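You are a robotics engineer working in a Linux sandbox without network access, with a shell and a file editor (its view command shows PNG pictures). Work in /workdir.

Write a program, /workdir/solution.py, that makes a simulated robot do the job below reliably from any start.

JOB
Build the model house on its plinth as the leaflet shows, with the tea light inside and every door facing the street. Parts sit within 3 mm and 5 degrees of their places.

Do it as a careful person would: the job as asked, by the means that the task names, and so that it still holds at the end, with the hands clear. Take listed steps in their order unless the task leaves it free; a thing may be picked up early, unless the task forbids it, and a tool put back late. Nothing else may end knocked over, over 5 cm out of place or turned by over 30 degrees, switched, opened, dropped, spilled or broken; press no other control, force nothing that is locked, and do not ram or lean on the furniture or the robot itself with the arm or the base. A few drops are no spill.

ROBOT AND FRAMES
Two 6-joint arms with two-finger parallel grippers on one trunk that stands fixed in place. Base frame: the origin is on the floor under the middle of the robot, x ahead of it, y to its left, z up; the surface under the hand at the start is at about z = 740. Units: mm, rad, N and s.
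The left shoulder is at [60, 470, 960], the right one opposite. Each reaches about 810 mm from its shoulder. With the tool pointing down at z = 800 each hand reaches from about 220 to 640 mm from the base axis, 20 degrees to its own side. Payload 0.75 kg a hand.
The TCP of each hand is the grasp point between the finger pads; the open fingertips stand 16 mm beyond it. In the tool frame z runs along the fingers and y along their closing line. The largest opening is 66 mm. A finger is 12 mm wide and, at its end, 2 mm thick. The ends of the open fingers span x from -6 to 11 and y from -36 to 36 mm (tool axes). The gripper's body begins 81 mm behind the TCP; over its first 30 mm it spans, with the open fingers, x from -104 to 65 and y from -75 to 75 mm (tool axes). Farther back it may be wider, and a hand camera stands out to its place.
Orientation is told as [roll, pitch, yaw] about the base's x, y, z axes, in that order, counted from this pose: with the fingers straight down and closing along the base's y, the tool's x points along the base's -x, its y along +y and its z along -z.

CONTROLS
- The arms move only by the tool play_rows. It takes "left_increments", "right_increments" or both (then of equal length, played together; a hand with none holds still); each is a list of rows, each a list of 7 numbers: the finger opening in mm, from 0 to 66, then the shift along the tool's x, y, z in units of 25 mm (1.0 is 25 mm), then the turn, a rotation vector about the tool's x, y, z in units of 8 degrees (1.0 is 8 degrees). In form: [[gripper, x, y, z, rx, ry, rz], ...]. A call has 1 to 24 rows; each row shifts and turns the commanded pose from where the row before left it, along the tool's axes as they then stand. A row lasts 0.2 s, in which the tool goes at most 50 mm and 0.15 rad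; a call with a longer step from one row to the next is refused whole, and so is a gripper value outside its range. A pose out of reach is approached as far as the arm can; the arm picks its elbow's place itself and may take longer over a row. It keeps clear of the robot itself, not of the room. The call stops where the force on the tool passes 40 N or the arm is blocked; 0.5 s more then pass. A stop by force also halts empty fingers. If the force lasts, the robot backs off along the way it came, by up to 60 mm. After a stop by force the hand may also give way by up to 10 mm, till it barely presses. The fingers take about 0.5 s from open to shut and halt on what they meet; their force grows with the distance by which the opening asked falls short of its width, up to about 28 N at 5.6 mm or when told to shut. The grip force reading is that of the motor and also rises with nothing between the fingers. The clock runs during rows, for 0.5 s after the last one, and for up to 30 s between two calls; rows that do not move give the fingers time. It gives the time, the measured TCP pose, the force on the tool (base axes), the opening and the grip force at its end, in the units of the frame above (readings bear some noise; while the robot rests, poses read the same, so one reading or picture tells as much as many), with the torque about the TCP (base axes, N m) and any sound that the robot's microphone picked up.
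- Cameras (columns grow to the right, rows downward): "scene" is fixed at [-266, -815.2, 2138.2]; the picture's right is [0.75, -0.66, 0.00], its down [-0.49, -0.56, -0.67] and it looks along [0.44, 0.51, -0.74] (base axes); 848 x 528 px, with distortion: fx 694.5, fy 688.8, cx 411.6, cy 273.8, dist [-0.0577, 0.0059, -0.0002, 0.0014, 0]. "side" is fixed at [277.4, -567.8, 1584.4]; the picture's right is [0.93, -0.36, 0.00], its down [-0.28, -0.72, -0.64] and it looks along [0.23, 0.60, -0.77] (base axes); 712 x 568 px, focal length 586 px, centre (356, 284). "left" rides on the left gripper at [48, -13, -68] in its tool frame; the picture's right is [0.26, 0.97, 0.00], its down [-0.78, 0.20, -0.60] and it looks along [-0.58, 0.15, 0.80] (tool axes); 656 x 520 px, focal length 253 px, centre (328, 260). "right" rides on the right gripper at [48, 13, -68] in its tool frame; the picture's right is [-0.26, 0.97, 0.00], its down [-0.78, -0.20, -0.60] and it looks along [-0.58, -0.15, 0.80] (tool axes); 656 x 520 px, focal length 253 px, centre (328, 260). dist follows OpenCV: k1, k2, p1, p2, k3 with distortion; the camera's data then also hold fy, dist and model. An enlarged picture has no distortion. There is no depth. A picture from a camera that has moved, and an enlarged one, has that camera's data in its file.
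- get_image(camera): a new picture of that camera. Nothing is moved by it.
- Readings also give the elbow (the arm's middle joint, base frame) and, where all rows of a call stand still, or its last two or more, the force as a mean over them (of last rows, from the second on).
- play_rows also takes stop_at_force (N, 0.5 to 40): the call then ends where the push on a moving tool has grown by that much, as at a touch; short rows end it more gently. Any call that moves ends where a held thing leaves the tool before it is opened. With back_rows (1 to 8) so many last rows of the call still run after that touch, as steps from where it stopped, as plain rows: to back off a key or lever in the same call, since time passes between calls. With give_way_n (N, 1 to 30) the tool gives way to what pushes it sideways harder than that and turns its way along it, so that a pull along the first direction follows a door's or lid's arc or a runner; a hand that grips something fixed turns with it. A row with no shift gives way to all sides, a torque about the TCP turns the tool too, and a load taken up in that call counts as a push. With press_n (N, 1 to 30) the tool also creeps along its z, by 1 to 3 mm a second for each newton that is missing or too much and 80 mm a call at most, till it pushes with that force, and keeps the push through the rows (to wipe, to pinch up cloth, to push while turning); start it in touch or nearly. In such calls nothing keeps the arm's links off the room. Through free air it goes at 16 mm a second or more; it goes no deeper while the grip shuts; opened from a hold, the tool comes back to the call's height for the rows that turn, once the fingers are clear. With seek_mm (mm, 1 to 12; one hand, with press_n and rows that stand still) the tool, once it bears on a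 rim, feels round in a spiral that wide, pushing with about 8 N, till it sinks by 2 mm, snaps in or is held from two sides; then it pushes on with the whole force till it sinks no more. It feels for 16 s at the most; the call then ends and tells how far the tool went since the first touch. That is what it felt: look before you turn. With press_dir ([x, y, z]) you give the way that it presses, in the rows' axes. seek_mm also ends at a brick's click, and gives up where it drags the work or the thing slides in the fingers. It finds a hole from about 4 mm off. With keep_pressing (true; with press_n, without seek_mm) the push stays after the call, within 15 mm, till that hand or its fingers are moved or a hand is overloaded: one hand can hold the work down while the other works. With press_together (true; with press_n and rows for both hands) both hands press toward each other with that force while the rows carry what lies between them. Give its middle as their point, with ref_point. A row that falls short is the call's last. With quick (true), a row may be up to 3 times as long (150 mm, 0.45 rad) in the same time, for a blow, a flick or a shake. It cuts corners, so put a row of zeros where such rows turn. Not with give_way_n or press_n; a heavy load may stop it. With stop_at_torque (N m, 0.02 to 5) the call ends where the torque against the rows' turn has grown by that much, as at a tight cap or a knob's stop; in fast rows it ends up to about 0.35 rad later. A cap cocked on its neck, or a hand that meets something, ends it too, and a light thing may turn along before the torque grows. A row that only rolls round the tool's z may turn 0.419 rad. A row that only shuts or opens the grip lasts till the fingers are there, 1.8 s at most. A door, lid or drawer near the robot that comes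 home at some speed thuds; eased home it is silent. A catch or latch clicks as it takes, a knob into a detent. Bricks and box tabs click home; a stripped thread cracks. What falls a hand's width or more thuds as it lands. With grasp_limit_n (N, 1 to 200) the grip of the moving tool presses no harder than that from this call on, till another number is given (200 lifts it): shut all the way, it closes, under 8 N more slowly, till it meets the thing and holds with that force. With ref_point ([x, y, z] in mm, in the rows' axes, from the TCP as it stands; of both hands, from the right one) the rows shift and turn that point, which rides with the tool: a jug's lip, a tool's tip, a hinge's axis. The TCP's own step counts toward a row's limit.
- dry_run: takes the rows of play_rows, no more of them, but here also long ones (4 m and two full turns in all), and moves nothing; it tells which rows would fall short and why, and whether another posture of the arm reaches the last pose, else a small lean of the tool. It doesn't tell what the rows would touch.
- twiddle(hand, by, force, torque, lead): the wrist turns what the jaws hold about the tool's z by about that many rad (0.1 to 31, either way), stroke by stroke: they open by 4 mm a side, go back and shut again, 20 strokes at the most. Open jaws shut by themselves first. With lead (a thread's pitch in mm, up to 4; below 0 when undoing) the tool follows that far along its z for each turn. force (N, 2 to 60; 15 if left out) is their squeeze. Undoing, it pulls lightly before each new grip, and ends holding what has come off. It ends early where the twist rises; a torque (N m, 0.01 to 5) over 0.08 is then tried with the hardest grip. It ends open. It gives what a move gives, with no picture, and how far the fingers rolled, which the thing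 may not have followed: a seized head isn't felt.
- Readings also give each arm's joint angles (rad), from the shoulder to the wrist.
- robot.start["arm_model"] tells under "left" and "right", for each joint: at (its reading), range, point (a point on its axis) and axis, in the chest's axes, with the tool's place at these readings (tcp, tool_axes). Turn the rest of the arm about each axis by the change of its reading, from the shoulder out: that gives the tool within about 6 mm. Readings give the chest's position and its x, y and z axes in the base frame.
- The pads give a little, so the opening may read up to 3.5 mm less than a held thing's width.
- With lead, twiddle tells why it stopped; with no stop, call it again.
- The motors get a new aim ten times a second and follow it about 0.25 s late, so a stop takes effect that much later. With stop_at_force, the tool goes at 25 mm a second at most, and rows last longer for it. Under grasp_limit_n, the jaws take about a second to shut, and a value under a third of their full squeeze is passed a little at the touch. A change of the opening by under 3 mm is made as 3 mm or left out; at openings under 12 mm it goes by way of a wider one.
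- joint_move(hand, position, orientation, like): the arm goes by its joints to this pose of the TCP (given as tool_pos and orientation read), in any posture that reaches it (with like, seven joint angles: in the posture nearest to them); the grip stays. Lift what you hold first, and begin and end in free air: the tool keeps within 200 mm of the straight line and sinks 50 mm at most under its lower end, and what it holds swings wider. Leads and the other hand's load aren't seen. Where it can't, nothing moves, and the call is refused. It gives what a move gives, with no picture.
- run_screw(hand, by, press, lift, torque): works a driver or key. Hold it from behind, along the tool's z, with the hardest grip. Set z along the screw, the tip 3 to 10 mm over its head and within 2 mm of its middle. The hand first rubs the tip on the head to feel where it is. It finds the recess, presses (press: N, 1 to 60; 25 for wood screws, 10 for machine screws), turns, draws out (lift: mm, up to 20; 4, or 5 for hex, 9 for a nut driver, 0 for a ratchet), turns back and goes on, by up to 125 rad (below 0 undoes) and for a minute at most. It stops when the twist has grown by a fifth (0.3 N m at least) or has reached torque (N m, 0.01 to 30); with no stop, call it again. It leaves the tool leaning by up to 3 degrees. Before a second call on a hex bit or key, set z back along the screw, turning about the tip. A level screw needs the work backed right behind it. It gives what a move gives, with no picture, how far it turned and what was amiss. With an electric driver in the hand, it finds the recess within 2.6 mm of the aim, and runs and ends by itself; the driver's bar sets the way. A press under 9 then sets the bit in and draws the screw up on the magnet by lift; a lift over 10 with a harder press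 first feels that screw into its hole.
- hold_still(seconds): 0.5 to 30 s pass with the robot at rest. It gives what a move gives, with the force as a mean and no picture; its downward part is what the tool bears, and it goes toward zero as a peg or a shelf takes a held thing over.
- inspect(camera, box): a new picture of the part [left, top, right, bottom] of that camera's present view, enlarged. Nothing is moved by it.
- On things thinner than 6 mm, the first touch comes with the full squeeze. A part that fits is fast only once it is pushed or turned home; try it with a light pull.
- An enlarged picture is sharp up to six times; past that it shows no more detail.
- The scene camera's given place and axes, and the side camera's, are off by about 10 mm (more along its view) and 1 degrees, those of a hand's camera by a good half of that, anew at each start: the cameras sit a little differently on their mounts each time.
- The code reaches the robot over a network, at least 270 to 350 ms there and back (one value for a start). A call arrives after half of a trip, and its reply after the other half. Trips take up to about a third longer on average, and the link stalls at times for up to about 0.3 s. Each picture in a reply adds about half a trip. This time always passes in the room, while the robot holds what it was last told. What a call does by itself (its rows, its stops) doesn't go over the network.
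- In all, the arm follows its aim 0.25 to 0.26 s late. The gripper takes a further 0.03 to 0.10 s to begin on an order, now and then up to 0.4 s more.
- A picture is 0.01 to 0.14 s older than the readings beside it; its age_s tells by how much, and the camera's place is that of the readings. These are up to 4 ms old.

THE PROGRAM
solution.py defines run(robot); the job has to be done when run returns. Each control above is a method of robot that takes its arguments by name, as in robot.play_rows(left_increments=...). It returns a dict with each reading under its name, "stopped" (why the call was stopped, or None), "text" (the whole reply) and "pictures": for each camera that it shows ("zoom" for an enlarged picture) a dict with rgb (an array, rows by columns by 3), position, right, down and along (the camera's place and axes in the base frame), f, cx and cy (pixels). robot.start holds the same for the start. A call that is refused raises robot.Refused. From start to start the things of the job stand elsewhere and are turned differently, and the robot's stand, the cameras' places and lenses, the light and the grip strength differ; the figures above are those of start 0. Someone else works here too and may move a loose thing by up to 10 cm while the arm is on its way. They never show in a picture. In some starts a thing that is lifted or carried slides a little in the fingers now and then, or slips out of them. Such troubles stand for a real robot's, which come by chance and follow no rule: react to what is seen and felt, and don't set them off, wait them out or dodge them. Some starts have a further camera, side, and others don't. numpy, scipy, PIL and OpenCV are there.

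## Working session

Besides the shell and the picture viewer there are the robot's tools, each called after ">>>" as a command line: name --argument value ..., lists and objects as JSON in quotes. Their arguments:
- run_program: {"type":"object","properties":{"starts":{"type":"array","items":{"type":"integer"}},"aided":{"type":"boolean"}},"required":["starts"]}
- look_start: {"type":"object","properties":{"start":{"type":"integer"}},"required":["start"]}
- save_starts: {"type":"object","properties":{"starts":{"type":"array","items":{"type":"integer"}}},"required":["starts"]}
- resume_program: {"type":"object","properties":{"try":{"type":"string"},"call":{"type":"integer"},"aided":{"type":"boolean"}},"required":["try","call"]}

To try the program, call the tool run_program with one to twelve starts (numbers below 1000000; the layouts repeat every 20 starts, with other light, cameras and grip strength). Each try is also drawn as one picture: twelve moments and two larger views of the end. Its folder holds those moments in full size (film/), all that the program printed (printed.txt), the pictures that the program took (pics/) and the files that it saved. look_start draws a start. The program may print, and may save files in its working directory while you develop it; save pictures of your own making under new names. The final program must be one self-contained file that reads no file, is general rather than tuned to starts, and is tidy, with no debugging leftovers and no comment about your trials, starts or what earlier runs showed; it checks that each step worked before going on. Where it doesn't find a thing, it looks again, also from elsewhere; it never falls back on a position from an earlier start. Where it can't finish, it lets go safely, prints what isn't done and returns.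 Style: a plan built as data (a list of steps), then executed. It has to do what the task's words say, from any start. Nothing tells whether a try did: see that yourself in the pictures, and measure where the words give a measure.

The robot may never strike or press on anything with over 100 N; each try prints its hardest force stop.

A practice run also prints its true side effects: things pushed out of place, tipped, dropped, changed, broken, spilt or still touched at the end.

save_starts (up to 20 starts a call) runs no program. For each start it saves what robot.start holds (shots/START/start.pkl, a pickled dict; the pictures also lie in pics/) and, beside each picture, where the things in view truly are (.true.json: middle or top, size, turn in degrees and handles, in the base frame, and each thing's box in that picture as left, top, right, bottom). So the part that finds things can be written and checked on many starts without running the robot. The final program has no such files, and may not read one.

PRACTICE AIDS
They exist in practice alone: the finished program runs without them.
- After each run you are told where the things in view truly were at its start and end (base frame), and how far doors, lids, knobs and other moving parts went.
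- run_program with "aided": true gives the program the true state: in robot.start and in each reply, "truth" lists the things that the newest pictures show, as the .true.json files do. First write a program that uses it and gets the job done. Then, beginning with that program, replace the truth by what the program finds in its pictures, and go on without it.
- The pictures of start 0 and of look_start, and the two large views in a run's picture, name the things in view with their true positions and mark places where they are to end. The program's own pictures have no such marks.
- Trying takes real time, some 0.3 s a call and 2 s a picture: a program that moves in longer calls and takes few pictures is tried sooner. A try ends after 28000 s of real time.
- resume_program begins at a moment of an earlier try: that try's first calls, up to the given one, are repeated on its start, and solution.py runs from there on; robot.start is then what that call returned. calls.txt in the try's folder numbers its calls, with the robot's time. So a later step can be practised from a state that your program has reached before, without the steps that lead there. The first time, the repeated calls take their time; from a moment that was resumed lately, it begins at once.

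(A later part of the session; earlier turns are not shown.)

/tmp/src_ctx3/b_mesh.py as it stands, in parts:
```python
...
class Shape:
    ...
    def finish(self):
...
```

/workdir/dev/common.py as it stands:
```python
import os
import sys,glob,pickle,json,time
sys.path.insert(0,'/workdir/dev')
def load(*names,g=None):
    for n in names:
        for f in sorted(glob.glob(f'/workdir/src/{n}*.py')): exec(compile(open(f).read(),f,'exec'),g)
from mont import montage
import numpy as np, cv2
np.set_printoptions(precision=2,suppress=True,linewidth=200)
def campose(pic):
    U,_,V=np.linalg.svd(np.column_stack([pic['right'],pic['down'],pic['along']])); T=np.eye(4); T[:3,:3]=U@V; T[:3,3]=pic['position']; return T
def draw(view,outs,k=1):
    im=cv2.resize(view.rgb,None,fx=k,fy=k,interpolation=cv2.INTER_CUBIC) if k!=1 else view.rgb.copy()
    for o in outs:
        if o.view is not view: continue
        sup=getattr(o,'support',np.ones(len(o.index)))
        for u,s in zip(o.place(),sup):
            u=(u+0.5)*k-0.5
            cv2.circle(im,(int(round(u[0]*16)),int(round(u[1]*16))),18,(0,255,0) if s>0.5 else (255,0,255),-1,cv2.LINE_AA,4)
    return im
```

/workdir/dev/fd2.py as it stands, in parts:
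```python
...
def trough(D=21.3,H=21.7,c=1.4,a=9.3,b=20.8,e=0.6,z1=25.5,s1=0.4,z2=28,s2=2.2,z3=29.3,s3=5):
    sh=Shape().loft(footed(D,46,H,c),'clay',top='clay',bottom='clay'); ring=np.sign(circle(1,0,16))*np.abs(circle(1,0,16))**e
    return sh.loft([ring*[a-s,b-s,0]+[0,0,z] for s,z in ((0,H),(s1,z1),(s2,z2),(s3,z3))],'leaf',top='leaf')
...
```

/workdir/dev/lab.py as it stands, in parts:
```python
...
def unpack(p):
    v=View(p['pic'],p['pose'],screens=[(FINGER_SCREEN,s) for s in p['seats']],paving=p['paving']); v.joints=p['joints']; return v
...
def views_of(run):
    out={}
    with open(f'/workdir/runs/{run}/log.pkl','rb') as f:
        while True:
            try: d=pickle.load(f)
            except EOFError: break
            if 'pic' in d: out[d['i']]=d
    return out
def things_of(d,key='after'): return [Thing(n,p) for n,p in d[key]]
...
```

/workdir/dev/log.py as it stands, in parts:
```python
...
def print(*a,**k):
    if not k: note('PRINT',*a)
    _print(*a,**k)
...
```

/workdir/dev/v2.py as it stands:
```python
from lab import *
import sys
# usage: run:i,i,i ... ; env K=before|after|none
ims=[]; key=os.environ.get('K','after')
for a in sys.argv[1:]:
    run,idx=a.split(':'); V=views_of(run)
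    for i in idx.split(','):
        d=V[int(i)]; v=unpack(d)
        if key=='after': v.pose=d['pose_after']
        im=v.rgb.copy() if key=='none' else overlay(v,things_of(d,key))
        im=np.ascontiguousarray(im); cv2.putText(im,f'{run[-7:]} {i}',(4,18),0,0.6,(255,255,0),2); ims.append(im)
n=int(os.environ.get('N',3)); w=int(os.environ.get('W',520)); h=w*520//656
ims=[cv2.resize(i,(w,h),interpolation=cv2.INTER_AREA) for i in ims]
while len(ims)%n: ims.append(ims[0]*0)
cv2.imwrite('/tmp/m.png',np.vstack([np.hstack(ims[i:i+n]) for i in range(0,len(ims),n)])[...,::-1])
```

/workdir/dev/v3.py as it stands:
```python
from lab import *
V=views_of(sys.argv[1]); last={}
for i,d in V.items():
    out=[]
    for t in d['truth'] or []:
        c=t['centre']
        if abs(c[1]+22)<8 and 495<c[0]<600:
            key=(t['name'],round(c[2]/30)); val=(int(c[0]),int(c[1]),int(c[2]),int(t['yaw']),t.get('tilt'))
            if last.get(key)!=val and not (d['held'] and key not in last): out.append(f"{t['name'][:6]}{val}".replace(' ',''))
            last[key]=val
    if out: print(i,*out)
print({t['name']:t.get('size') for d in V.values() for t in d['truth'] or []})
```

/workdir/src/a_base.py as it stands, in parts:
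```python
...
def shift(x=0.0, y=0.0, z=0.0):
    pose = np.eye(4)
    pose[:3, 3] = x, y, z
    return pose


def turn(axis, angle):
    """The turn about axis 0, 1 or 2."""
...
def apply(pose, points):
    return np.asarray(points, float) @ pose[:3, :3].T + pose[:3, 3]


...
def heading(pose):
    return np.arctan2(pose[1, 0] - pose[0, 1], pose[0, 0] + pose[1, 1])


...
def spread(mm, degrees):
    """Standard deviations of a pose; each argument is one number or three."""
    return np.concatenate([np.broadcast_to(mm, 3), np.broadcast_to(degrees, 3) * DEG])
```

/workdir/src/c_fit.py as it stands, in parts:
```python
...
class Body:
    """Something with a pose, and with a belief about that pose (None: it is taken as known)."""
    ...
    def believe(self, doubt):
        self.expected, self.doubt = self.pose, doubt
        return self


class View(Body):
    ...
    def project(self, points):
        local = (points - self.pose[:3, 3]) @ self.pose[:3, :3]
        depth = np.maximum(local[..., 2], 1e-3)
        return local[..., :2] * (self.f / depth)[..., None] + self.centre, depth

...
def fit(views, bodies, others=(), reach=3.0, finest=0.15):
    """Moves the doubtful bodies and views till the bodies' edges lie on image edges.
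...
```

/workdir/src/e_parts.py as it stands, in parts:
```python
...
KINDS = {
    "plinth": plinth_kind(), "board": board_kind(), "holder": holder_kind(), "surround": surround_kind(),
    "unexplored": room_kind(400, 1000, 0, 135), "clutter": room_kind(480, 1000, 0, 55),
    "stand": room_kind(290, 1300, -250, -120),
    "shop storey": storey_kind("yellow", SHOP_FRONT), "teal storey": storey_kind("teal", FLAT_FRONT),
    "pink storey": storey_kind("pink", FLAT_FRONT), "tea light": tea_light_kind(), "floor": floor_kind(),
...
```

```bash
cd /workdir; cut -c1-230 runs/012_start0/notes.txt | grep -v "slide" | head -150
```

```text
[14 50s] cal right [1.2 0.2 0.3 0.3 0.2]
[35 118s] cal left [0.9 0.4 0.2 0.6 0.5]
[42 134s]   found roof [ 512.9 -350.5  757.3] y-180 t1 1.06/0.73
[42 134s]   found pink storey [654.1 324.  771.5] y23 t0 0.90/0.77
[42 134s]   found tea light [467.9 335.9 766.5] y-178 t1 0.88/0.75
[42 134s]   found hut [ 466.9 -161.1  768.5] y105 t1 0.85/0.76
[42 134s]   found teal storey [603.1 218.  771.5] y0 t0 0.81/0.76
[42 134s]   found shop storey [574.1 115.9 771.4] y1 t0 0.70/0.75
[42 134s]   found lamp [ 623.2 -347.   810.6] y-37 t0 0.73/0.73
[42 134s]   found floor [ 601.3 -172.1  758.5] y0 t1 0.79/0.65
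[42 134s]   found floor [ 601.3 -262.2  758.6] y-0 t1 0.78/0.62
[42 134s]   found tank [ 488.1 -262.3  768.1] y180 t0 0.60/0.70
[42 134s]   found trough [494.  228.  764.4] y-56 t1 0.62/0.68
[42 134s]   found trough [530.  332.1 764.3] y-36 t1 0.53/0.67
[42 134s]   found board [ 557.7 -262.   742.5] y180 t0 0.90/0.66
[42 134s]   found board [558.  218.1 743.8] y-180 t0 0.95/0.72
[47 178s]  view18 tea light 0.92/0.82 moved [ 1.  -0.4 -0.3] [-1.1 -1.4 -0. ]
[47 178s] PLAN tea light : tea light [468.5 335.8 766.3] y-178 t0 left w30 at [ 0.  -0.  13.5] 40^ 40^ skew 0 cost 19 FINAL
[50 187s]  LOSE lamp [ 623.  -347.1  810.6] y89 t0 view20
[58 210s]   found lamp [ 623.5 -347.1  809.8] y179 t0 0.83/0.75
[58 210s] PLAN tea light : tea light [468.5 335.8 766.3] y-178 t0 left w30 at [ 0.  -0.  13.5] 40^ 40^ skew 0 cost 19 FINAL
[63 225s]  view26 tea light 0.93/0.82 moved [-0.1  0.6  0.1] [0.2 0.  0. ]
[67 233s]   fingers 0 -> 28.0
[69 235s]  view27 tea light 0.85/0.81 moved [-1.1  1.2 -0.3] [0.8 0.1 0. ]
[72 243s]  view28 tea light 0.94/0.79 moved [-1.2 -0.5 -1.1] [0.5 0.4 0. ]
[72 243s]   support [0. 0. 0.] [0. 0. 0.] reckoned [0.2 0.1 0.1] [-0. -0. -0.]
[77 252s]   pressed [1.  0.4 0.6]
[82 259s]   fingers 37.0 -> 36.8
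[88 278s]  view30 tea light 0.90/0.83 moved [-1.6 -0.   0.2] [ 0.3  0.4 -0. ]
[88 278s]  IN PLACE tea light [-0.7  0.  -0. ] [ 0.1  0.2 -0. ]
[93 297s]  view32 shop storey 0.69/0.85 moved [ 0.4  0.1 -0.6] [ 0.1 -0.  -0. ]
[93 297s] PLAN shop : shop storey [574.5 115.9 770.8] y1 t0 left w50 at [-12.   0.  30.] 30v 30v skew 0 cost 27 [ 358. -127.  740.]
[98 312s]  view35 shop storey 0.58/0.84 moved [0.3 0.3 0.2] [0.3 0.  0. ]
[102 321s]   fingers 0 -> 48.8
[104 323s]  view36 shop storey 0.47/0.84 moved [ 0.1 -0.9  0.4] [-0.3  0.  -0.2]
[107 329s]  view37 shop storey 0.19/0.76 moved [-0.1 -0.6  1.5] [-1.3 -0.3  0.1]
[111 336s]   pressed [-0.1 -0.1  0.7]
[113 339s]   fingers 66.0 -> 66.0
[114 342s] PLAN shop : shop storey [ 357.8 -127.2  763.9] y-60 t0 right w50 at [-12.   0.  30.] 50^ 50^ skew 0 cost 17 FINAL
[119 351s]  view40 shop storey 0.70/0.85 moved [ 0.  -0.5 -1.3] [-0.1 -0.4 -0.1]
[123 360s]   fingers 0 -> 48.8
[125 362s]  view41 shop storey 0.61/0.84 moved [-0.3 -0.2  0.1] [-0.2 -0.1  0. ]
[128 369s]  view42 shop storey 0.58/0.82 moved [-0.2  1.3  0.4] [ 0.4  0.2 -0.2]
[128 369s]   support [0. 0. 0.] [0. 0. 0.] reckoned [-0.1  0.1  0.3] [ 0.  -0.1 -0. ]
[133 377s]   pressed [1.1 0.  0.8]
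[135 381s]   fingers 66.0 -> 66.0
[142 411s]  view44 shop storey 0.76/0.84 moved [-0.6  0.3 -1.6] [ 0.3  0.  -0.1]
[142 411s]  IN PLACE shop [ 0.2  0.6 -0.5] [ 0.1 -0.1 -0.1]
[148 442s]  view46 floor 0.80/0.81 moved [ 0.2  0.4 -0. ] [-0.7 -0.  -0. ]
[154 476s]  view48 floor 0.76/0.80 moved [ 0.2  0.8 -0.3] [0.6 0.1 0.3]
[154 476s] PLAN lower floor : floor [ 601.4 -261.6  758.3] y0 t0 right w54 at [-30.   0.  10.] 40^ 40^ skew 0 cost 23 FINAL
[158 484s]  view51 floor 0.85/0.75 moved [ 0.1 -0.   0.5] [ 0.  -0.1 -0. ]
[162 493s]   fingers 0 -> 52.8
[164 495s]  view52 floor 0.62/0.75 moved [1.  0.6 0.7] [ 0.2 -0.8 -0. ]
[167 500s]  view53 floor 0.56/0.76 moved [-0.6  0.8 -0.8] [-0.1  0.2 -0. ]
[167 500s]   support [0. 0. 0.] [0. 0. 0.] reckoned [ 0.2  0.  -0.1] [-0.   0.  -0.1]
[176 515s]   pressed [1.7 0.1 0.8]
[180 521s]   fingers 61 -> 60.8
[187 545s]  view55 floor 0.82/0.80 moved [-0.3 -1.6 -2.8] [-0.6  0.1  0.5]
[187 545s]  IN PLACE lower floor [ 0.7  0.1 -0.5] [ 0.1 -0.2  0.4]
[193 576s]  view57 teal storey 0.87/0.85 moved [ 0.7 -0.2 -0.9] [ 0.1 -0.1 -0.1]
[193 576s] PLAN teal storey : teal storey [603.7 217.7 770.7] y-0 t0 left w50 at [ 0.  0. 30.] 20^ 20^ skew 0 cost 25 [348. 103. 740.]
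[197 585s]  view60 teal storey 0.91/0.81 moved [-0.2  0.6  0.6] [ 0. -0. -0.]
[201 594s]   fingers 0 -> 48.8
[203 596s]  view61 teal storey 0.68/0.81 moved [ 1.6 -0.6  1.9] [-0.5 -0.1 -0. ]
[206 604s]  view62 teal storey 0.98/0.82 moved [-0.3 -0.2  0.1] [0.  0.2 0. ]
[210 610s]   pressed [0. 0. 1.]
[212 613s]   fingers 66.0 -> 66.0
[213 615s] PLAN teal storey : teal storey [347.4 102.8 764. ] y100 t0 right w50 at [-24.   0.  30.] 50^ 50^ skew 0 cost 16 FINAL
[218 625s]  view65 teal storey 0.91/0.84 moved [-1.8  0.  -1.4] [ 0.2 -0.1 -0.6]
[222 633s]   fingers 0 -> 48.8
[224 635s]  view66 teal storey 0.93/0.84 moved [1.4 0.3 0.5] [ 0.1 -0.1  0. ]
[228 653s]  view67 teal storey 0.94/0.84 moved [-0.5  0.4 -0.8] [-0.2  0.3 -0.1]
[228 653s]   support [0. 0. 0.] [0. 0. 0.] reckoned [ 1.  -0.3 -0.5] [0.  0.1 0.6]
[233 662s]   pressed [0.8 1.  0.9]
[238 669s]   fingers 66.0 -> 66.0
[245 693s]  view69 teal storey 0.89/0.84 moved [-1.2 -0.1 -1.8] [-0.5  0.4 -0.1]
[245 693s]  IN PLACE teal storey [ 0.9  1.2 -0.7] [ 0.1 -0.   0.3]
[252 724s]  view71 trough 0.76/0.83 moved [-0.9  0.9  2. ] [ 0.1 -0.3 -0.3]
[258 754s]  view73 trough 0.75/0.83 moved [-0.9 -0.1  2.6] [-0.7 -0.5 -0.9]
[258 754s] PLAN lower trough : trough [493.  228.8 766.4] y-56 t0 left w46 at [-3.  0. 20.] 60v 60v skew 0 cost 22 FINAL
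[263 773s]  view76 trough 0.88/0.81 moved [-0.3  0.9 -1.6] [ 0.7  0.8 -0.5]
[267 781s]   fingers 0 -> 45.2
[269 783s]  view77 trough 0.84/0.81 moved [-0.1 -0.8 -0.3] [ 1.4  1.5 -0.1]
[273 797s]  view78 trough 0.70/0.77 moved [-1.3  0.1  0.7] [-0.2  0.4 -1.1]
[273 797s]   support [0. 0. 0.] [0. 0. 0.] reckoned [ 2.7  0.3 -0.1] [-0.1 -0.2  0.1]
[285 816s]   pressed [-1.9 -2.   2.2]
[288 821s]   fingers 66.0 -> 66.0
[294 840s]  view80 trough 0.62/0.80 moved [0.6 0.9 1.8] [-0.8  0.3  0.9]
[294 840s]  NOT IN PLACE lower trough [0.4 1.4 2.9] [-0.1  0.4  0.6]
[300 863s]  IN PLACE shop [0.7 0.  0.1] [-0.  -0.3  0.2]
[300 863s]  IN PLACE lower floor [ 2.2  0.2 -0.8] [-0.8  0.6 -0.1]
[300 863s]  IN PLACE teal storey [ 1.3  0.3 -0.5] [-0.1 -0.   0.4]
[300 863s]  CHECKED house, open: ['lower trough'] view82
[300 863s] PLAN lower trough : trough [518.7 -20.6 835. ] y1 t0 right w46 at [-0.  0. 20.] 50v 50v skew 0 cost 15 FINAL
[305 883s]  view85 trough 0.61/0.77 moved [-0.8  0.4 -0.6] [0.6 0.3 0.8]
[309 892s]   fingers 0 -> 45.2
[311 894s]  view86 trough 0.73/0.79 moved [ 0.4  0.8 -1. ] [-0.4  2.6  1.1]
[314 899s]  view87 trough 0.68/0.80 moved [-1.1  0.1 -0.6] [-1.   0.2 -3.1]
[314 899s]   support [0. 0. 0.] [0. 0. 0.] reckoned [ 1.9  1.1 -0.3] [ 0.1 -0.2  0.4]
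[325 917s]   pressed [-1.8  0.7  2.4]
[328 922s]   fingers 62.0 -> 62.4
[334 940s]  view89 trough 0.63/0.81 moved [-0.1 -1.7  0.9] [ 0.1 -0.   1. ]
[334 940s]   TURNED [ 0.1  0.  -0. ] [  -0.     0.2 -180. ] 1.0670152669418453
[334 940s]  NOT IN PLACE lower trough [ 0.4 -1.2  2.9] [ 0.1 -0.   0.8]
[340 962s]  IN PLACE shop [ 0.7  0.3 -0.3] [ 0.4 -0.8  0.3]
[340 962s]  IN PLACE lower floor [ 1.7  0.3 -1.3] [ 0.  -0.2  0.7]
[340 962s]  IN PLACE teal storey [ 0.8  0.6 -0.8] [0.1 0.  0.7]
[340 962s]  CHECKED house, open: ['lower trough'] view91
[340 962s] PLAN lower trough : trough [518.6 -23.2 835.1] y1 t0 right w46 at [-0.  0. 20.] 50v 50v skew 0 cost 15 FINAL
[345 981s]  view94 trough 0.61/0.77 moved [-1.2  1.  -1.1] [0.3 1.2 0.3]
[349 990s]   fingers 0 -> 45.2
[351 992s]  view95 trough 0.73/0.76 moved [ 0.6  1.8 -0.5] [0.8 1.8 1.8]
[354 996s]  view96 trough 0.67/0.80 moved [-0.8  0.3 -0.3] [-0.8 -0.2 -2.5]
[354 996s]   support [0. 0. 0.] [0. 0. 0.] reckoned [ 2.   0.9 -0.4] [ 0.2 -0.2  0.7]
[363 1010s]   pressed [-0.5  1.1  4.3]
[367 1015s]  view97 trough 0.70/0.79 moved [-0.1 -0.8 -0.7] [0.3 0.4 1.7]
[367 1015s]   support [0. 0. 0.] [0. 0. 0.] reckoned [ 2.   0.3 -0.5] [ 0.1 -0.2  0.7]
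[377 1031s]   pressed [-0.6  0.7  3.6]
[381 1036s]  view98 trough 0.67/0.80 moved [-0.6 -0.7 -0.6] [0.1 0.3 0.2]
[381 1036s]   support [0. 0. 0.] [0. 0. 0.] reckoned [ 1.7 -0.6 -0.6] [ 0.1 -0.2  0.3]
[391 1051s]   pressed [-2.5  1.   2.6]
[393 1054s]   fingers 66.0 -> 66.0
[399 1073s]  view100 trough 0.60/0.81 moved [-0.1 -1.8  1.4] [ 0.2  0.4 -1.6]
[399 1073s]  NOT IN PLACE lower trough [ 0.1 -1.5  3.1] [ 0.1  0.4 -1. ]
[405 1095s]  IN PLACE shop [ 0.9  0.3 -0.9] [0.3 0.5 0.2]
[405 1095s]  IN PLACE lower floor [ 1.7 -0.1 -0.5] [ 0.6  0.1 -0.2]
[405 1095s]  IN PLACE teal storey [ 1.6 -0.3 -0.7] [ 0.1 -0.1 -0.3]
[405 1095s]  CHECKED house, open: ['lower trough'] view102
[405 1095s] PLAN lower trough : trough [518.5 -23.5 835.2] y-1 t0 right w46 at [-0.  0. 20.] 50v 50v skew 0 cost 15 FINAL
[410 1114s]  view105 trough 0.63/0.76 moved [-0.8  1.3 -1.1] [0.3 0.8 0.3]
[415 1124s]   fingers 0 -> 45.2
[417 1126s]  view106 trough 0.73/0.79 moved [ 0.   0.7 -1. ] [-0.5  1.5 -0.5]
[420 1131s]  view107 trough 0.73/0.79 moved [-0.3 -0.6 -0.9] [0.8 0.7 2.7]
[420 1131s]   support [0. 0. 0.] [0. 0. 0.] reckoned [ 2.  -0.7 -0.3] [ 0.1 -0.2  0.3]
[429 1145s]   pressed [-1.7  1.6  2.1]
[431 1148s]   fingers 62.0 -> 62.4
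[437 1167s]  view109 trough 0.61/0.82 moved [ 0.  -1.2  1. ] [ 0.3 -0.1 -2. ]
[437 1167s]  NOT IN PLACE lower trough [0.3 0.8 2.6] [ 0.1 -0.1 -1.2]
[443 1188s]  IN PLACE shop [ 0.3  0.4 -0.6] [0.5 0.2 0. ]
[443 1188s]  IN PLACE lower floor [ 1.5  0.4 -1.1] [ 0.  -0.1 -0.9]
[443 1188s]  IN PLACE teal storey [ 1.   0.3 -0.9] [ 0.1 -0.  -1.1]
[443 1188s]  CHECKED house, open: ['lower trough'] view111
[443 1188s] PLAN lower trough : trough [518.4 -21.2 834.8] y-1 t0 right w46 at [ 0.  0. 20.] 50^ 50^ skew 0 cost 15 FINAL
[447 1202s]  view114 trough 0.64/0.82 moved [0.8 0.2 0.6] [ 0.  -0.5 -0.2]
[451 1211s]   fingers 0 -> 45.2
[453 1213s]  view115 trough 0.71/0.82 moved [ 0.3 -0.5 -0.2] [-0.6  0.8 -0.1]
[456 1218s]  view116 trough 0.71/0.82 moved [-1.5  0.3 -2.4] [-0.7  0.4 -0.1]
[456 1218s]   support [0. 0. 0.] [0. 0. 0.] reckoned [ 0.5  0.1 -0. ] [ 0.1  0.2 -1. ]
[462 1227s]   pressed [ 0.4  0.3 13.3]
```

```bash
cd /workdir && python3 dev/v3.py 012_start0 | cut -c1-200 | tail -40; N=3 python3 dev/v2.py 012_start0:70,71,73,79,80,77
```

```text
152 teals(571,-22,840,-92,0) flower(518,-26,859,-93,3)
153 shops(571,-22,789,-90,0) teals(571,-22,840,-91,0) flower(516,-26,858,-93,3) balcon(559,-22,817,-90,0)
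154 shops(570,-22,789,-91,0) flower(520,-22,832,-93,0) balcon(559,-22,817,-91,0)
161 shops(570,-22,789,-90,0) teals(571,-23,840,-90,0) flower(520,-22,871,-93,0) balcon(559,-23,817,-90,0)
162 shops(571,-22,789,-90,0) teals(571,-23,840,-91,0) flower(513,-21,860,-90,1) balcon(559,-22,817,-91,0)
163 teals(571,-22,840,-91,0) flower(513,-21,856,-90,1)
164 shops(570,-22,789,-90,0) flower(511,-20,856,-90,1)
165 shops(571,-22,789,-90,0) teals(571,-21,840,-90,0) flower(514,-20,857,-89,4) balcon(559,-22,817,-90,0)
166 teals(572,-21,840,-90,0) flower(515,-21,856,-89,2)
167 teals(571,-21,840,-90,0) flower(513,-20,856,-90,1) balcon(559,-21,817,-90,0)
168 balcon(559,-22,817,-90,0)
176 flower(513,-20,859,-90,2)
177 teals(571,-22,840,-91,0) flower(520,-21,832,-91,0) balcon(559,-22,817,-91,0)
184 flower(520,-22,871,-91,0)
185 flower(514,-21,858,-90,0)
186 teals(571,-21,840,-91,0) flower(511,-20,855,-89,1)
187 flower(512,-20,855,-90,1)
188 flower(513,-20,857,-90,1) balcon(559,-21,817,-91,0)
189 teals(571,-22,840,-91,0) flower(512,-20,856,-90,1) balcon(559,-22,817,-91,0)
190 teals(571,-21,840,-91,0) flower(513,-20,857,-90,1)
199 flower(515,-21,858,-90,2)
200 teals(571,-22,840,-91,0) flower(520,-21,832,-92,0)
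207 flower(521,-22,872,-92,0)
208 flower(512,-20,859,-90,1)
209 flower(514,-21,859,-90,1)
210 teals(571,-21,840,-90,0) flower(512,-20,857,-89,1) balcon(559,-22,817,-90,0)
211 teals(571,-21,840,-91,0) flower(513,-21,856,-90,1) balcon(559,-21,817,-91,0)
212 flower(512,-20,856,-90,1)
213 teals(571,-21,840,-90,0) flower(512,-21,854,-90,1) balcon(559,-21,817,-90,0)
222 flower(511,-23,854,-90,2)
223 shops(571,-22,789,-91,0) teals(571,-22,840,-92,0) flower(518,-25,858,-93,3) balcon(559,-22,817,-91,0)
224 shops(570,-22,789,-90,0) teals(571,-23,840,-91,0) flower(520,-23,832,-91,0) balcon(559,-23,817,-90,0)
231 teals(570,-22,840,-90,0) flower(519,-22,832,-91,0) balcon(558,-22,817,-90,0)
245 teals(569,-22,841,-90,2) flower(518,-22,832,-91,2) flower(514,-21,863,88,3) balcon(558,-22,818,-91,2)
246 teali(571,-22,784,49,0) shops(572,-22,789,-90,0) teals(572,-23,840,-90,0) flower(510,-21,777,-104,90) balcon(560,-23,817,-90,0) street(549,-22,757,-90,0)
254 flower(513,-22,856,-92,4)
255 teals(572,-22,840,-91,0) flower(521,-22,832,-93,0) balcon(560,-22,817,-91,0) street(550,-22,757,-90,0)
267 flower(520,-22,832,-92,0) balcon(559,-23,868,-91,0) street(549,-22,757,-90,0)
281 teals(571,-22,840,-90,0) pinks(571,-22,891,-90,0) flower(520,-22,832,-91,0) balcon(559,-21,868,-90,0) balcon(559,-22,817,-90,0)
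{'tea light': [30.0, 30.0, 36.0], 'shop storey': [50.0, 80.0, 46.0], 'teal storey': [50.0, 80.0, 46.0], 'pink storey': [50.0, 80.0, 46.0], 'flower trough': [46.0, 21.0, 31.0], 'balcony floor': [54.0, 
```

View /tmp/m.png

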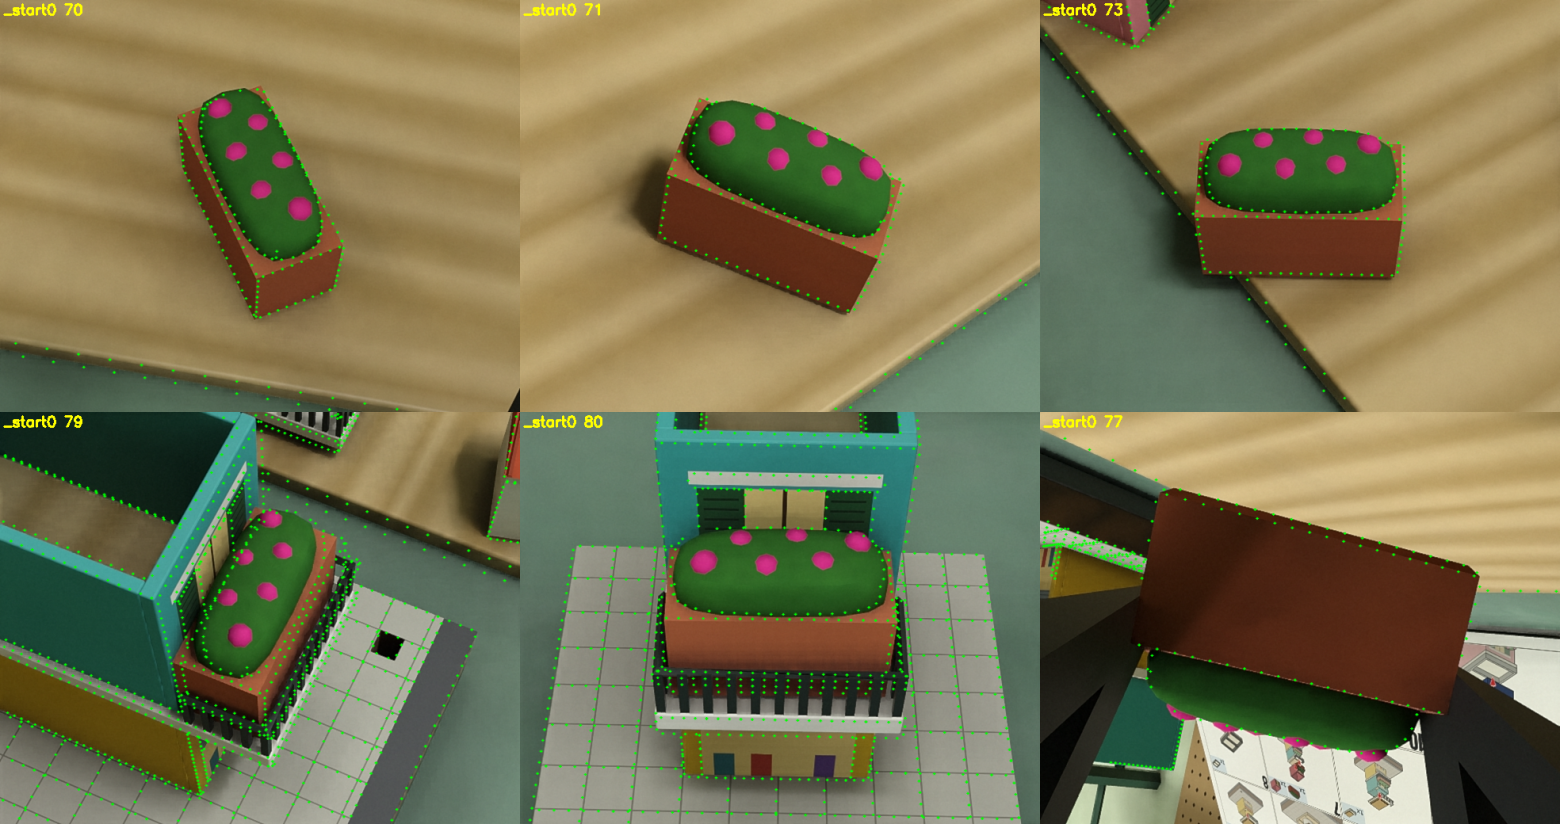

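```bash
cd /workdir && python3 - <<'E'
import json,glob
from collections import defaultdict
S=defaultdict(lambda: defaultdict(list))
for s in range(20):
    for f in glob.glob(f'shots/{s}/pics/*.true.json'):
        for t in json.load(open(f))['things']:
            if 'size' in t and s not in S[t['name']][tuple(t['size'])]: S[t['name']][tuple(t['size'])].append(s)
for n,v in S.items(): print(n,{k:len(x) for k,x in v.items()})
E
cat dev/fd2.py; grep -n "trough" runs/012_start10/notes.txt | cut -c1-200 | head -40
```

```text
tea light {(30.0, 30.0, 36.0): 20}
shop storey {(50.0, 80.0, 46.0): 20}
teal storey {(50.0, 80.0, 46.0): 20}
pink storey {(50.0, 80.0, 46.0): 20}
flower trough {(46.0, 21.0, 31.0): 20}
balcony floor {(54.0, 108.0, 23.0): 20}
roof terrace {(54.0, 84.0, 19.0): 20}
stair hut {(49.0, 39.0, 43.0): 20}
water tank {(47.0, 37.0, 42.0): 20}
street lamp {(21.0, 21.0, 121.0): 20}
storey board {(260.0, 210.0, 8.0): 20}
street plinth {(130.0, 150.0, 34.0): 20}
balcony board {(260.0, 210.0, 24.0): 14}
from lab import *
def samples(name,runs,skip=()):
    out=[]
    for run in runs:
        for i,d in views_of(run).items():
            if (run,i) in skip: continue
            v=unpack(d); v.pose=d['pose_after']; T=things_of(d)
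            for t in T:
                if t.name==name and v.f>380:
                    px,dep=v.project(t.middle)
                    if 50<dep<190 and v.contains(px,90): out.append((f'{run[-2:]}:{i}',v,t.pose,[o for o in T if o is not t and o.name!='surround' and np.linalg.norm(o.middle-t.middle)<130]))
    return out
def score(shape,S,update=False):
    sc=[]
    for k,(tag,v,pose,others) in enumerate(S):
        b=Body(shape,pose,spread(3,4)); o=fit([v],[b],others,1.2 if update else 0.6,0.2)
        sc.append(np.concatenate([x.support for x in o]).mean() if o else 0)
        if update: S[k]=(tag,v,b.pose,others)
    return np.array(sc)
def tune(build,P,S,steps=(0.8,0.4,0.2),fixed=()):
    mk=lambda P: build(**P).finish()
    sc=score(mk(P),S,True); S[:]=[s for s,x in zip(S,sc) if x>0.55]; print(len(S),'views',sc.round(2))
    for st in steps:
        best=score(mk(P),S,True).mean(); best=score(mk(P),S).mean()
        for k in P:
            if k in fixed: continue
            for sg in (1,-1):
                moved=False
                for _ in range(4):
                    Q={**P,k:round(P[k]+sg*st*(0.2 if k=='e' else 1),2)}; s=score(mk(Q),S).mean()
                    if s>best+5e-4: best,P,moved=s,Q,True
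                    else: break
                if moved: break
        print(round(best,3),P,flush=True)
    return P
def show(shape,S,n=8):
    ims=[]
    for tag,v,pose,others in S[::max(1,len(S)//n)][:n]:
        b=Body(shape,pose,spread(3,4)); o=fit([v],[b],others,0.8,0.2); px=v.project(apply(b.pose,shape.corners))[0]; c=(px.min(0)+px.max(0))/2; h=(px.max(0)-px.min(0)).max()/2+15
        im=draw(v,o,2); M=np.array([[200/h/2,0,200-c[0]*200/h],[0,200/h/2,200-c[1]*200/h]]); ims.append(cv2.warpAffine(im,M,(400,400),flags=cv2.INTER_AREA))
    while len(ims)%4: ims.append(ims[0]*0)
    return np.vstack([np.hstack(ims[i:i+4]) for i in range(0,len(ims),4)])[...,::-1]
RUNS=['009_start0','009_start10']
def footed(d,w,h,c): return [centred(d-2*c,w-2*c,0),centred(d,w,c),centred(d,w,h)]
def trough(D=21.3,H=21.7,c=1.4,a=9.3,b=20.8,e=0.6,z1=25.5,s1=0.4,z2=28,s2=2.2,z3=29.3,s3=5):
    sh=Shape().loft(footed(D,46,H,c),'clay',top='clay',bottom='clay'); ring=np.sign(circle(1,0,16))*np.abs(circle(1,0,16))**e
    return sh.loft([ring*[a-s,b-s,0]+[0,0,z] for s,z in ((0,H),(s1,z1),(s2,z2),(s3,z3))],'leaf',top='leaf')
def tank(D=36.7,H=14,c=1.4,zc=26.1,r=14,l=20,l2=23.7,r2=3,rc=5,top=42.2):
    sh=Shape().loft(footed(D,46.8,H,c),'blue',top='blue',bottom='blue'); drum=shift(z=zc)@turn(0,np.pi/2)
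    sh.loft([apply(drum,circle(q,z)) for q,z in ((r2,-l2),(r,-l),(r,l),(r2,l2))],'steel',top='steel',bottom='steel')
    return sh.loft([circle(rc,zc+r-1,10),circle(rc,top,10)],'blue',top='blue')
def hut(D=36.7,H=29.5,c=1.4,d2=38.7,w2=47.5,h2=30.5,top=42.7,dw=9.6,dz0=2.5,dz=26.5,ww=6.3,wz0=15.7,wz=23.6):
    sh=Shape().loft(footed(D,46.8,H,c),'white',bottom='white'); sh.loft([centred(d2,w2,H),centred(d2,w2,h2),centred(2,w2,top)],'red','red','red')
    return sh.print_on_end(-D/2-.1,-dw,dw,dz0,dz,'green').print_on_end(-D/2-.2,-ww,ww,wz0,wz,'cream')
def tea(c=1.2,H=18.6,H2=19.8,r2=13.8,f0=2.5,f1=4.4,z1=25.2,f2=.8):
    sh=Shape().loft([circle(15-c,0,24),circle(15,c,24),circle(15,H,24),circle(r2,H2,24)],'white',top='white',bottom='white')
    return sh.loft([circle(r,z,10) for r,z in ((f0,H2),(f1,z1),(f2,36))],'flame',top='flame')
if __name__=='__main__':
    import inspect
    for a in sys.argv[1:]:
        f=globals()[a]; S=samples({'tea':'tea light'}.get(a,a),RUNS,{('009_start0',48),('009_start0',56),('009_start10',79)})[:16]
        P=tune(f,{k:p.default for k,p in inspect.signature(f).parameters.items()},S,(0.7,0.3)); cv2.imwrite(f'/tmp/{a}.png',show(f(**P).finish(),S,4))
10:[42 133s]   found trough [465.8 229.7 763.9] y158 t2 0.58/0.72
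14:[42 133s]   found trough [459.7 349.4 763.8] y171 t2 0.52/0.68
184:[391 1091s]  view122 trough 0.69/0.83 moved [-0.5  0.7  3. ] [-1.  -0.9 -0.2]
185:[397 1119s]  view124 trough 0.76/0.82 moved [-1.1  0.7  3.6] [-0.6 -1.3 -0.1]
186:[397 1119s] PLAN lower trough : trough [465.  230.6 766.9] y158 t0 left w46 at [ 0.  0. 12.] 0^ 0v skew 0 cost 22 [348. 103. 740.]
187:[401 1134s]  view127 trough 0.78/0.82 moved [-0.4 -1.4 -0.2] [-0.2 -0.  -0. ]
192:[408 1146s]  view128 trough 0.75/0.82 moved [-0.4 -1.2  1. ] [-0.6  0.5 -0.1]
193:[411 1152s]  view129 trough 0.48/0.82 moved [ 0.2 -0.4 -0.2] [-0.   0.1 -0.1]
200:[418 1164s] PLAN lower trough : trough [348.6 102.4 758.2] y100 t0 right w46 at [ 0.  0. 20.] 40^ 40^ skew 0 cost 14 FINAL
201:[423 1177s]  view132 trough 0.68/0.82 moved [ 0.9 -2.6 -0.3] [-0.1 -0.1  0.4]
205:[429 1187s]  view133 trough 0.53/0.79 moved [ 0.8  0.4 -0.4] [-0.8 -1.6 -0.5]
206:[433 1201s]  view134 trough 0.54/0.82 moved [-0.1  1.4 -0.8] [ 0.3 -0.8  0.3]
218:[446 1220s]  view135 trough 0.40/0.82 moved [-0.5  1.4 -0.5] [0.7 0.  0.3]
227:[456 1237s]  view136 trough 0.34/0.73 moved [-1.1 -4.3  3.9] [-16.1  -0.7  -1.7]
228:[456 1237s] PRINT Mishap: the trough sits badly in the hand.
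235:[471 1277s]  view138 trough 0.70/0.83 moved [ 6.3 -1.3 -9. ] [0.2 0.1 1.4]
239:[476 1293s]  CHECKED house, open: ['lower trough'] view140
240:[476 1293s] PLAN lower trough : trough [ 364.8 -128.   758.3] y-79 t0 right w46 at [-0.  0. 20.] 40^ 40^ skew 0 cost 15 FINAL
241:[481 1312s]  view143 trough 0.70/0.83 moved [ 0.5  1.  -0.3] [ 0.4 -0.3 -0.1]
246:[488 1324s]  view144 trough 0.60/0.83 moved [-0.3  0.2 -0.9] [ 0.4 -0.3 -0.7]
247:[492 1339s]  view145 trough 0.37/0.81 moved [-1.8  0.2  0.1] [-2.6  2.4 -0.9]
256:[502 1355s]  view146 trough 0.55/0.78 moved [-0.8  0.5 -0.5] [-1.6  0.6 -0.4]
265:[512 1371s]  view147 trough 0.64/0.82 moved [ 0.1  2.  -1.6] [ 3.6 -2.6  1.4]
274:[522 1387s]  view148 trough 0.41/0.78 moved [-0.5  3.4  0.2] [ 8.5 -0.8  1.8]
285:[534 1407s]  view149 trough 0.46/0.82 moved [-0.7 -0.8 -1.6] [-6.2  0.6 -1.4]
297:[547 1429s]  view150 trough 0.47/0.82 moved [-0.9  1.  -0.8] [-1.7  0.1 -0.2]
314:[569 1476s]  view152 trough 0.65/0.79 moved [-2.1 -1.1 -0.6] [-0.2  0.8 -0. ]
315:[569 1476s]  NOT IN PLACE lower trough [0.6 0.1 2.7] [ 0.   0.1 -0.1]
319:[575 1498s]  CHECKED house, open: ['lower trough'] view154
320:[575 1498s] PLAN lower trough : trough [518.9 -21.9 834.9] y180 t0 right w46 at [-0.  0. 20.] 50^ 50^ skew 0 cost 15 FINAL
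321:[579 1513s]  view157 trough 0.68/0.81 moved [0.5 0.5 0.1] [ 0.1 -0.1 -0.1]
326:[586 1525s]  view158 trough 0.73/0.81 moved [ 0.4  0.5 -0.5] [-0.6  0.  -0.3]
327:[589 1530s]  view159 trough 0.75/0.78 moved [-1.   0.7 -0.2] [-1.   0.6 -0.7]
336:[599 1545s]  view160 trough 0.70/0.76 moved [-1.8  0.1 -0.2] [-1.9  2.  -1.2]
342:[606 1556s]  view161 trough 0.74/0.79 moved [ 0.   0.5 -0.9] [ 1.4 -2.4  0.8]
348:[613 1567s]  view162 trough 0.75/0.78 moved [-0.4  0.6 -0.4] [ 0.1 -0.4 -0.3]
354:[620 1578s]  view163 trough 0.75/0.79 moved [-0.5  0.9 -1.4] [ 0.6 -0.2  0.3]
360:[627 1588s]  view164 trough 0.75/0.78 moved [-0.9  1.3 -0.3] [0.  0.1 0.1]
371:[638 1606s] PRINT Mishap: the lower trough does not go in.
380:[657 1660s]  view166 trough 0.85/0.79 moved [-0.6 -2.8  0.7] [ 1.3  0.6 -1.8]
```

```bash
cd /workdir && cat > dev/fd3.py <<'E'
from lab import *
import fd2, inspect
RUNS=['012_start0','012_start10','012_start3']
def pairs(name,runs=RUNS,limit=8):
    out=[]
    for run in runs:
        V=views_of(run); seen=[]
        for i,d in V.items():
            e=V.get(i-1)
            if not e or d['held'] or e['hand']!=d['hand'] or min(d['pic']['f'],e['pic']['f'])<400 or d['n']-e['n']>4: continue
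            v,w=unpack(e),unpack(d); T=things_of(d)
            for t in T:
                if t.name==name and t.pose[2,2]>0.99 and all(np.linalg.norm(x.project(t.middle)[0]-x.centre)<60 for x in (v,w)):
                    z=t.pose[2,3]; lev=min((740,748,817),key=lambda l:abs(l-z))
                    if abs(lev-z)<5 and lev!=817 and not any(np.linalg.norm(t.middle-m)<5 for m in seen):
                        seen.append(t.middle); pose=shift(*t.pose[:2,3],lev)@turn(2,heading(t.pose))
                        out.append([f'{run[-2:]}:{i}',[v,w],pose,[o for o in T if o is not t and o.name!='surround' and np.linalg.norm(o.middle-t.middle)<130],round(z-lev,1)])
    return out[:limit]
def score(shape,S,update=False):
    sc=[]
    for s in S:
        tag,views,pose,others,_=s
        for v in views: v.pose=v.expected; v.believe(spread(.5,.05))
        b=Body(shape,pose,spread((2,2,.05),(.1,.1,3))); o=fit(views,[b],others,1.0,0.25)
        sc.append(np.concatenate([x.support for x in o]).mean() if o else 0)
        if update: s[2]=b.pose
    return np.array(sc)
fd2.score=score
def show(shape,S):
    ims=[]
    for tag,views,pose,others,_ in S[:4]:
        for v in views: v.pose=v.expected; v.believe(spread(.5,.05))
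        b=Body(shape,pose,spread((2,2,.05),(.1,.1,3))); O=fit(views,[b],others,1.0,0.25)
        for v,o in zip(views,O):
            px=v.project(apply(b.pose,shape.corners))[0]; c=(px.min(0)+px.max(0))/2; h=(px.max(0)-px.min(0)).max()/2+15
            im=draw(v,[o],2); M=np.array([[200/h/2,0,200-c[0]*200/h],[0,200/h/2,200-c[1]*200/h]]); ims.append(cv2.warpAffine(im,M,(400,400),flags=cv2.INTER_AREA))
    while len(ims)%4: ims.append(ims[0]*0)
    return np.vstack([np.hstack(ims[i:i+4]) for i in range(0,len(ims),4)])[...,::-1]
if __name__=='__main__':
    for n in KINDS:
        if KINDS[n].pinches: print(n,[(s[0],s[4]) for s in pairs(n,limit=20)])
    S=pairs('trough'); cv2.imwrite('/tmp/m.png',show(fd2.trough(H=24,z1=27,z2=29.5,z3=31).finish(),S))
E
python3 dev/fd3.py
```

```text
shop storey []
teal storey []
pink storey []
tea light []
floor []
trough []
roof []
hut []
tank [('t0:22', np.float64(-1.0)), ('10:22', np.float64(0.9))]
lamp []Traceback (most recent call last):
  File "/workdir/dev/fd3.py", line 42, in <module>
    S=pairs('trough'); cv2.imwrite('/tmp/m.png',show(fd2.trough(H=24,z1=27,z2=29.5,z3=31).finish(),S))
                                                ~~~~^^^^^^^^^^^^^^^^^^^^^^^^^^^^^^^^^^^^^^^^^^^^^^^^^
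  File "/workdir/dev/fd3.py", line 38, in show
    return np.vstack([np.hstack(ims[i:i+4]) for i in range(0,len(ims),4)])[...,::-1]
           ~~~~~~~~~^^^^^^^^^^^^^^^^^^^^^^^^^^^^^^^^^^^^^^^^^^^^^^^^^^^^^^
    return _nx.concatenate(arrs, 0, dtype=dtype, casting=casting)
           ~~~~~~~~~~~~~~~^^^^^^^^^^^^^^^^^^^^^^^^^^^^^^^^^^^^^^^
ValueError: need at least one array to concatenate
```

View /tmp/m.png

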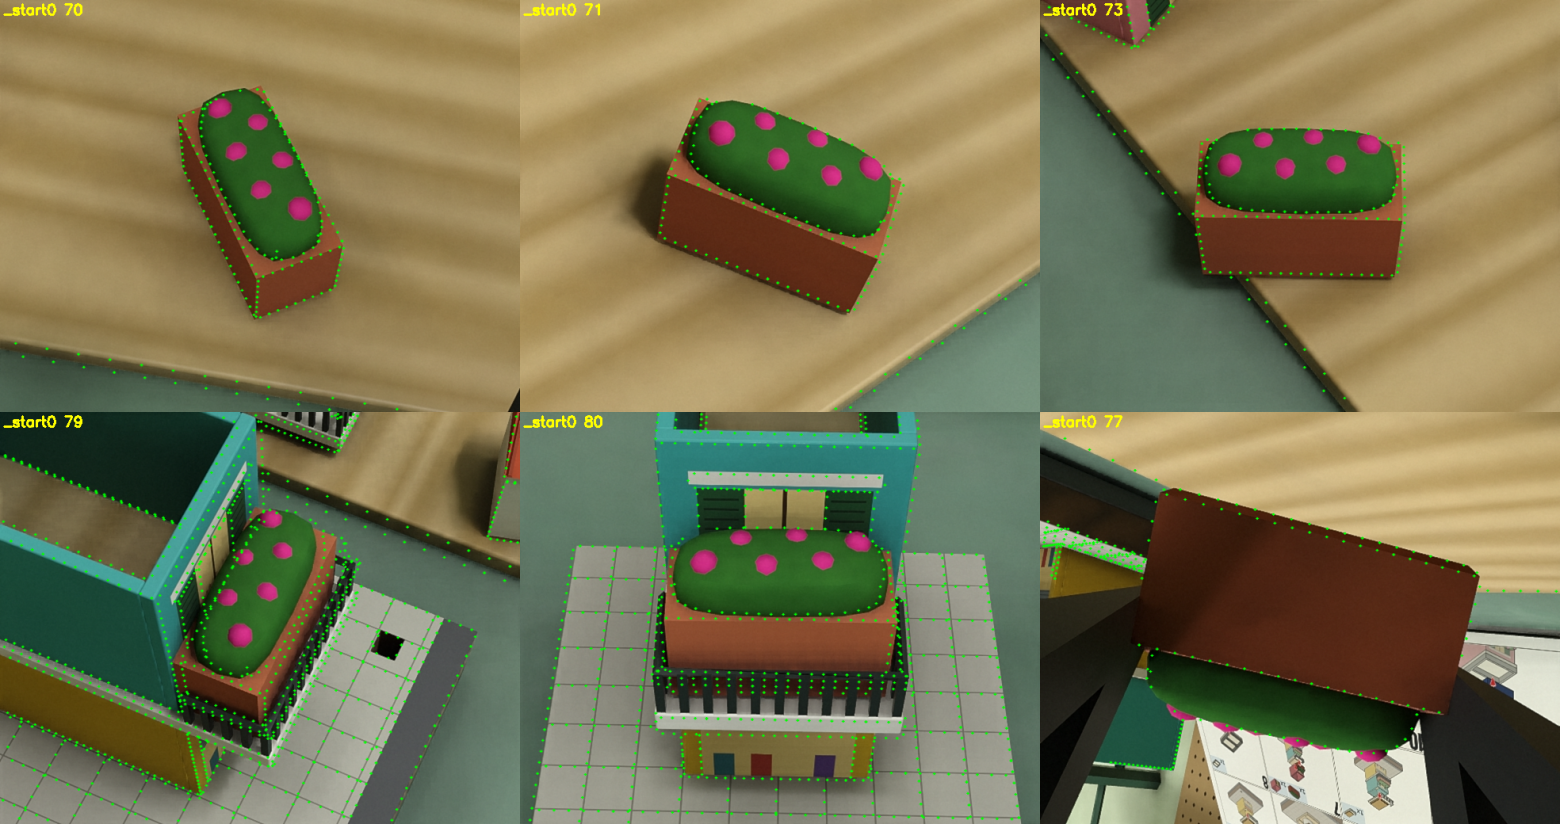

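```bash
cd /workdir && sed -i 's/-x.centre)<60/-x.size\/2)<70/' dev/fd3.py && python3 dev/fd3.py
```

```text
shop storey [('t0:32', np.float64(-0.2)), ('10:33', np.float64(-0.0)), ('t3:27', np.float64(-0.5))]
teal storey [('t0:57', np.float64(-0.3)), ('10:106', np.float64(-0.0)), ('t3:76', np.float64(-0.7))]
pink storey [('t0:270', np.float64(0.1)), ('10:212', np.float64(0.1)), ('t3:124', np.float64(-0.2))]
tea light [('t0:18', np.float64(0.0)), ('10:18', np.float64(-0.1))]
floor [('t0:46', np.float64(-0.8)), ('t0:48', np.float64(-0.9)), ('10:95', np.float64(-0.6)), ('10:97', np.float64(-0.3)), ('t3:65', np.float64(-0.6)), ('t3:67', np.float64(-0.6)), ('t3:181', np.float64(0.1))]
trough [('t0:71', np.float64(3.3)), ('t0:73', np.float64(3.8)), ('t0:123', np.float64(3.9)), ('t0:169', np.float64(3.6)), ('t0:192', np.float64(3.5)), ('10:122', np.float64(3.8)), ('10:124', np.float64(4.2)), ('10:138', np.float64(3.1)), ('t3:90', np.float64(3.6)), ('t3:92', np.float64(3.4))]
roof [('10:239', np.float64(-0.2))]
hut [('10:248', np.float64(-0.0)), ('t3:334', np.float64(-1.1)), ('t3:386', np.float64(0.1))]
tank [('10:262', np.float64(0.2))]
lamp [('t0:23', np.float64(1.3)), ('10:23', np.float64(3.1))]
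```

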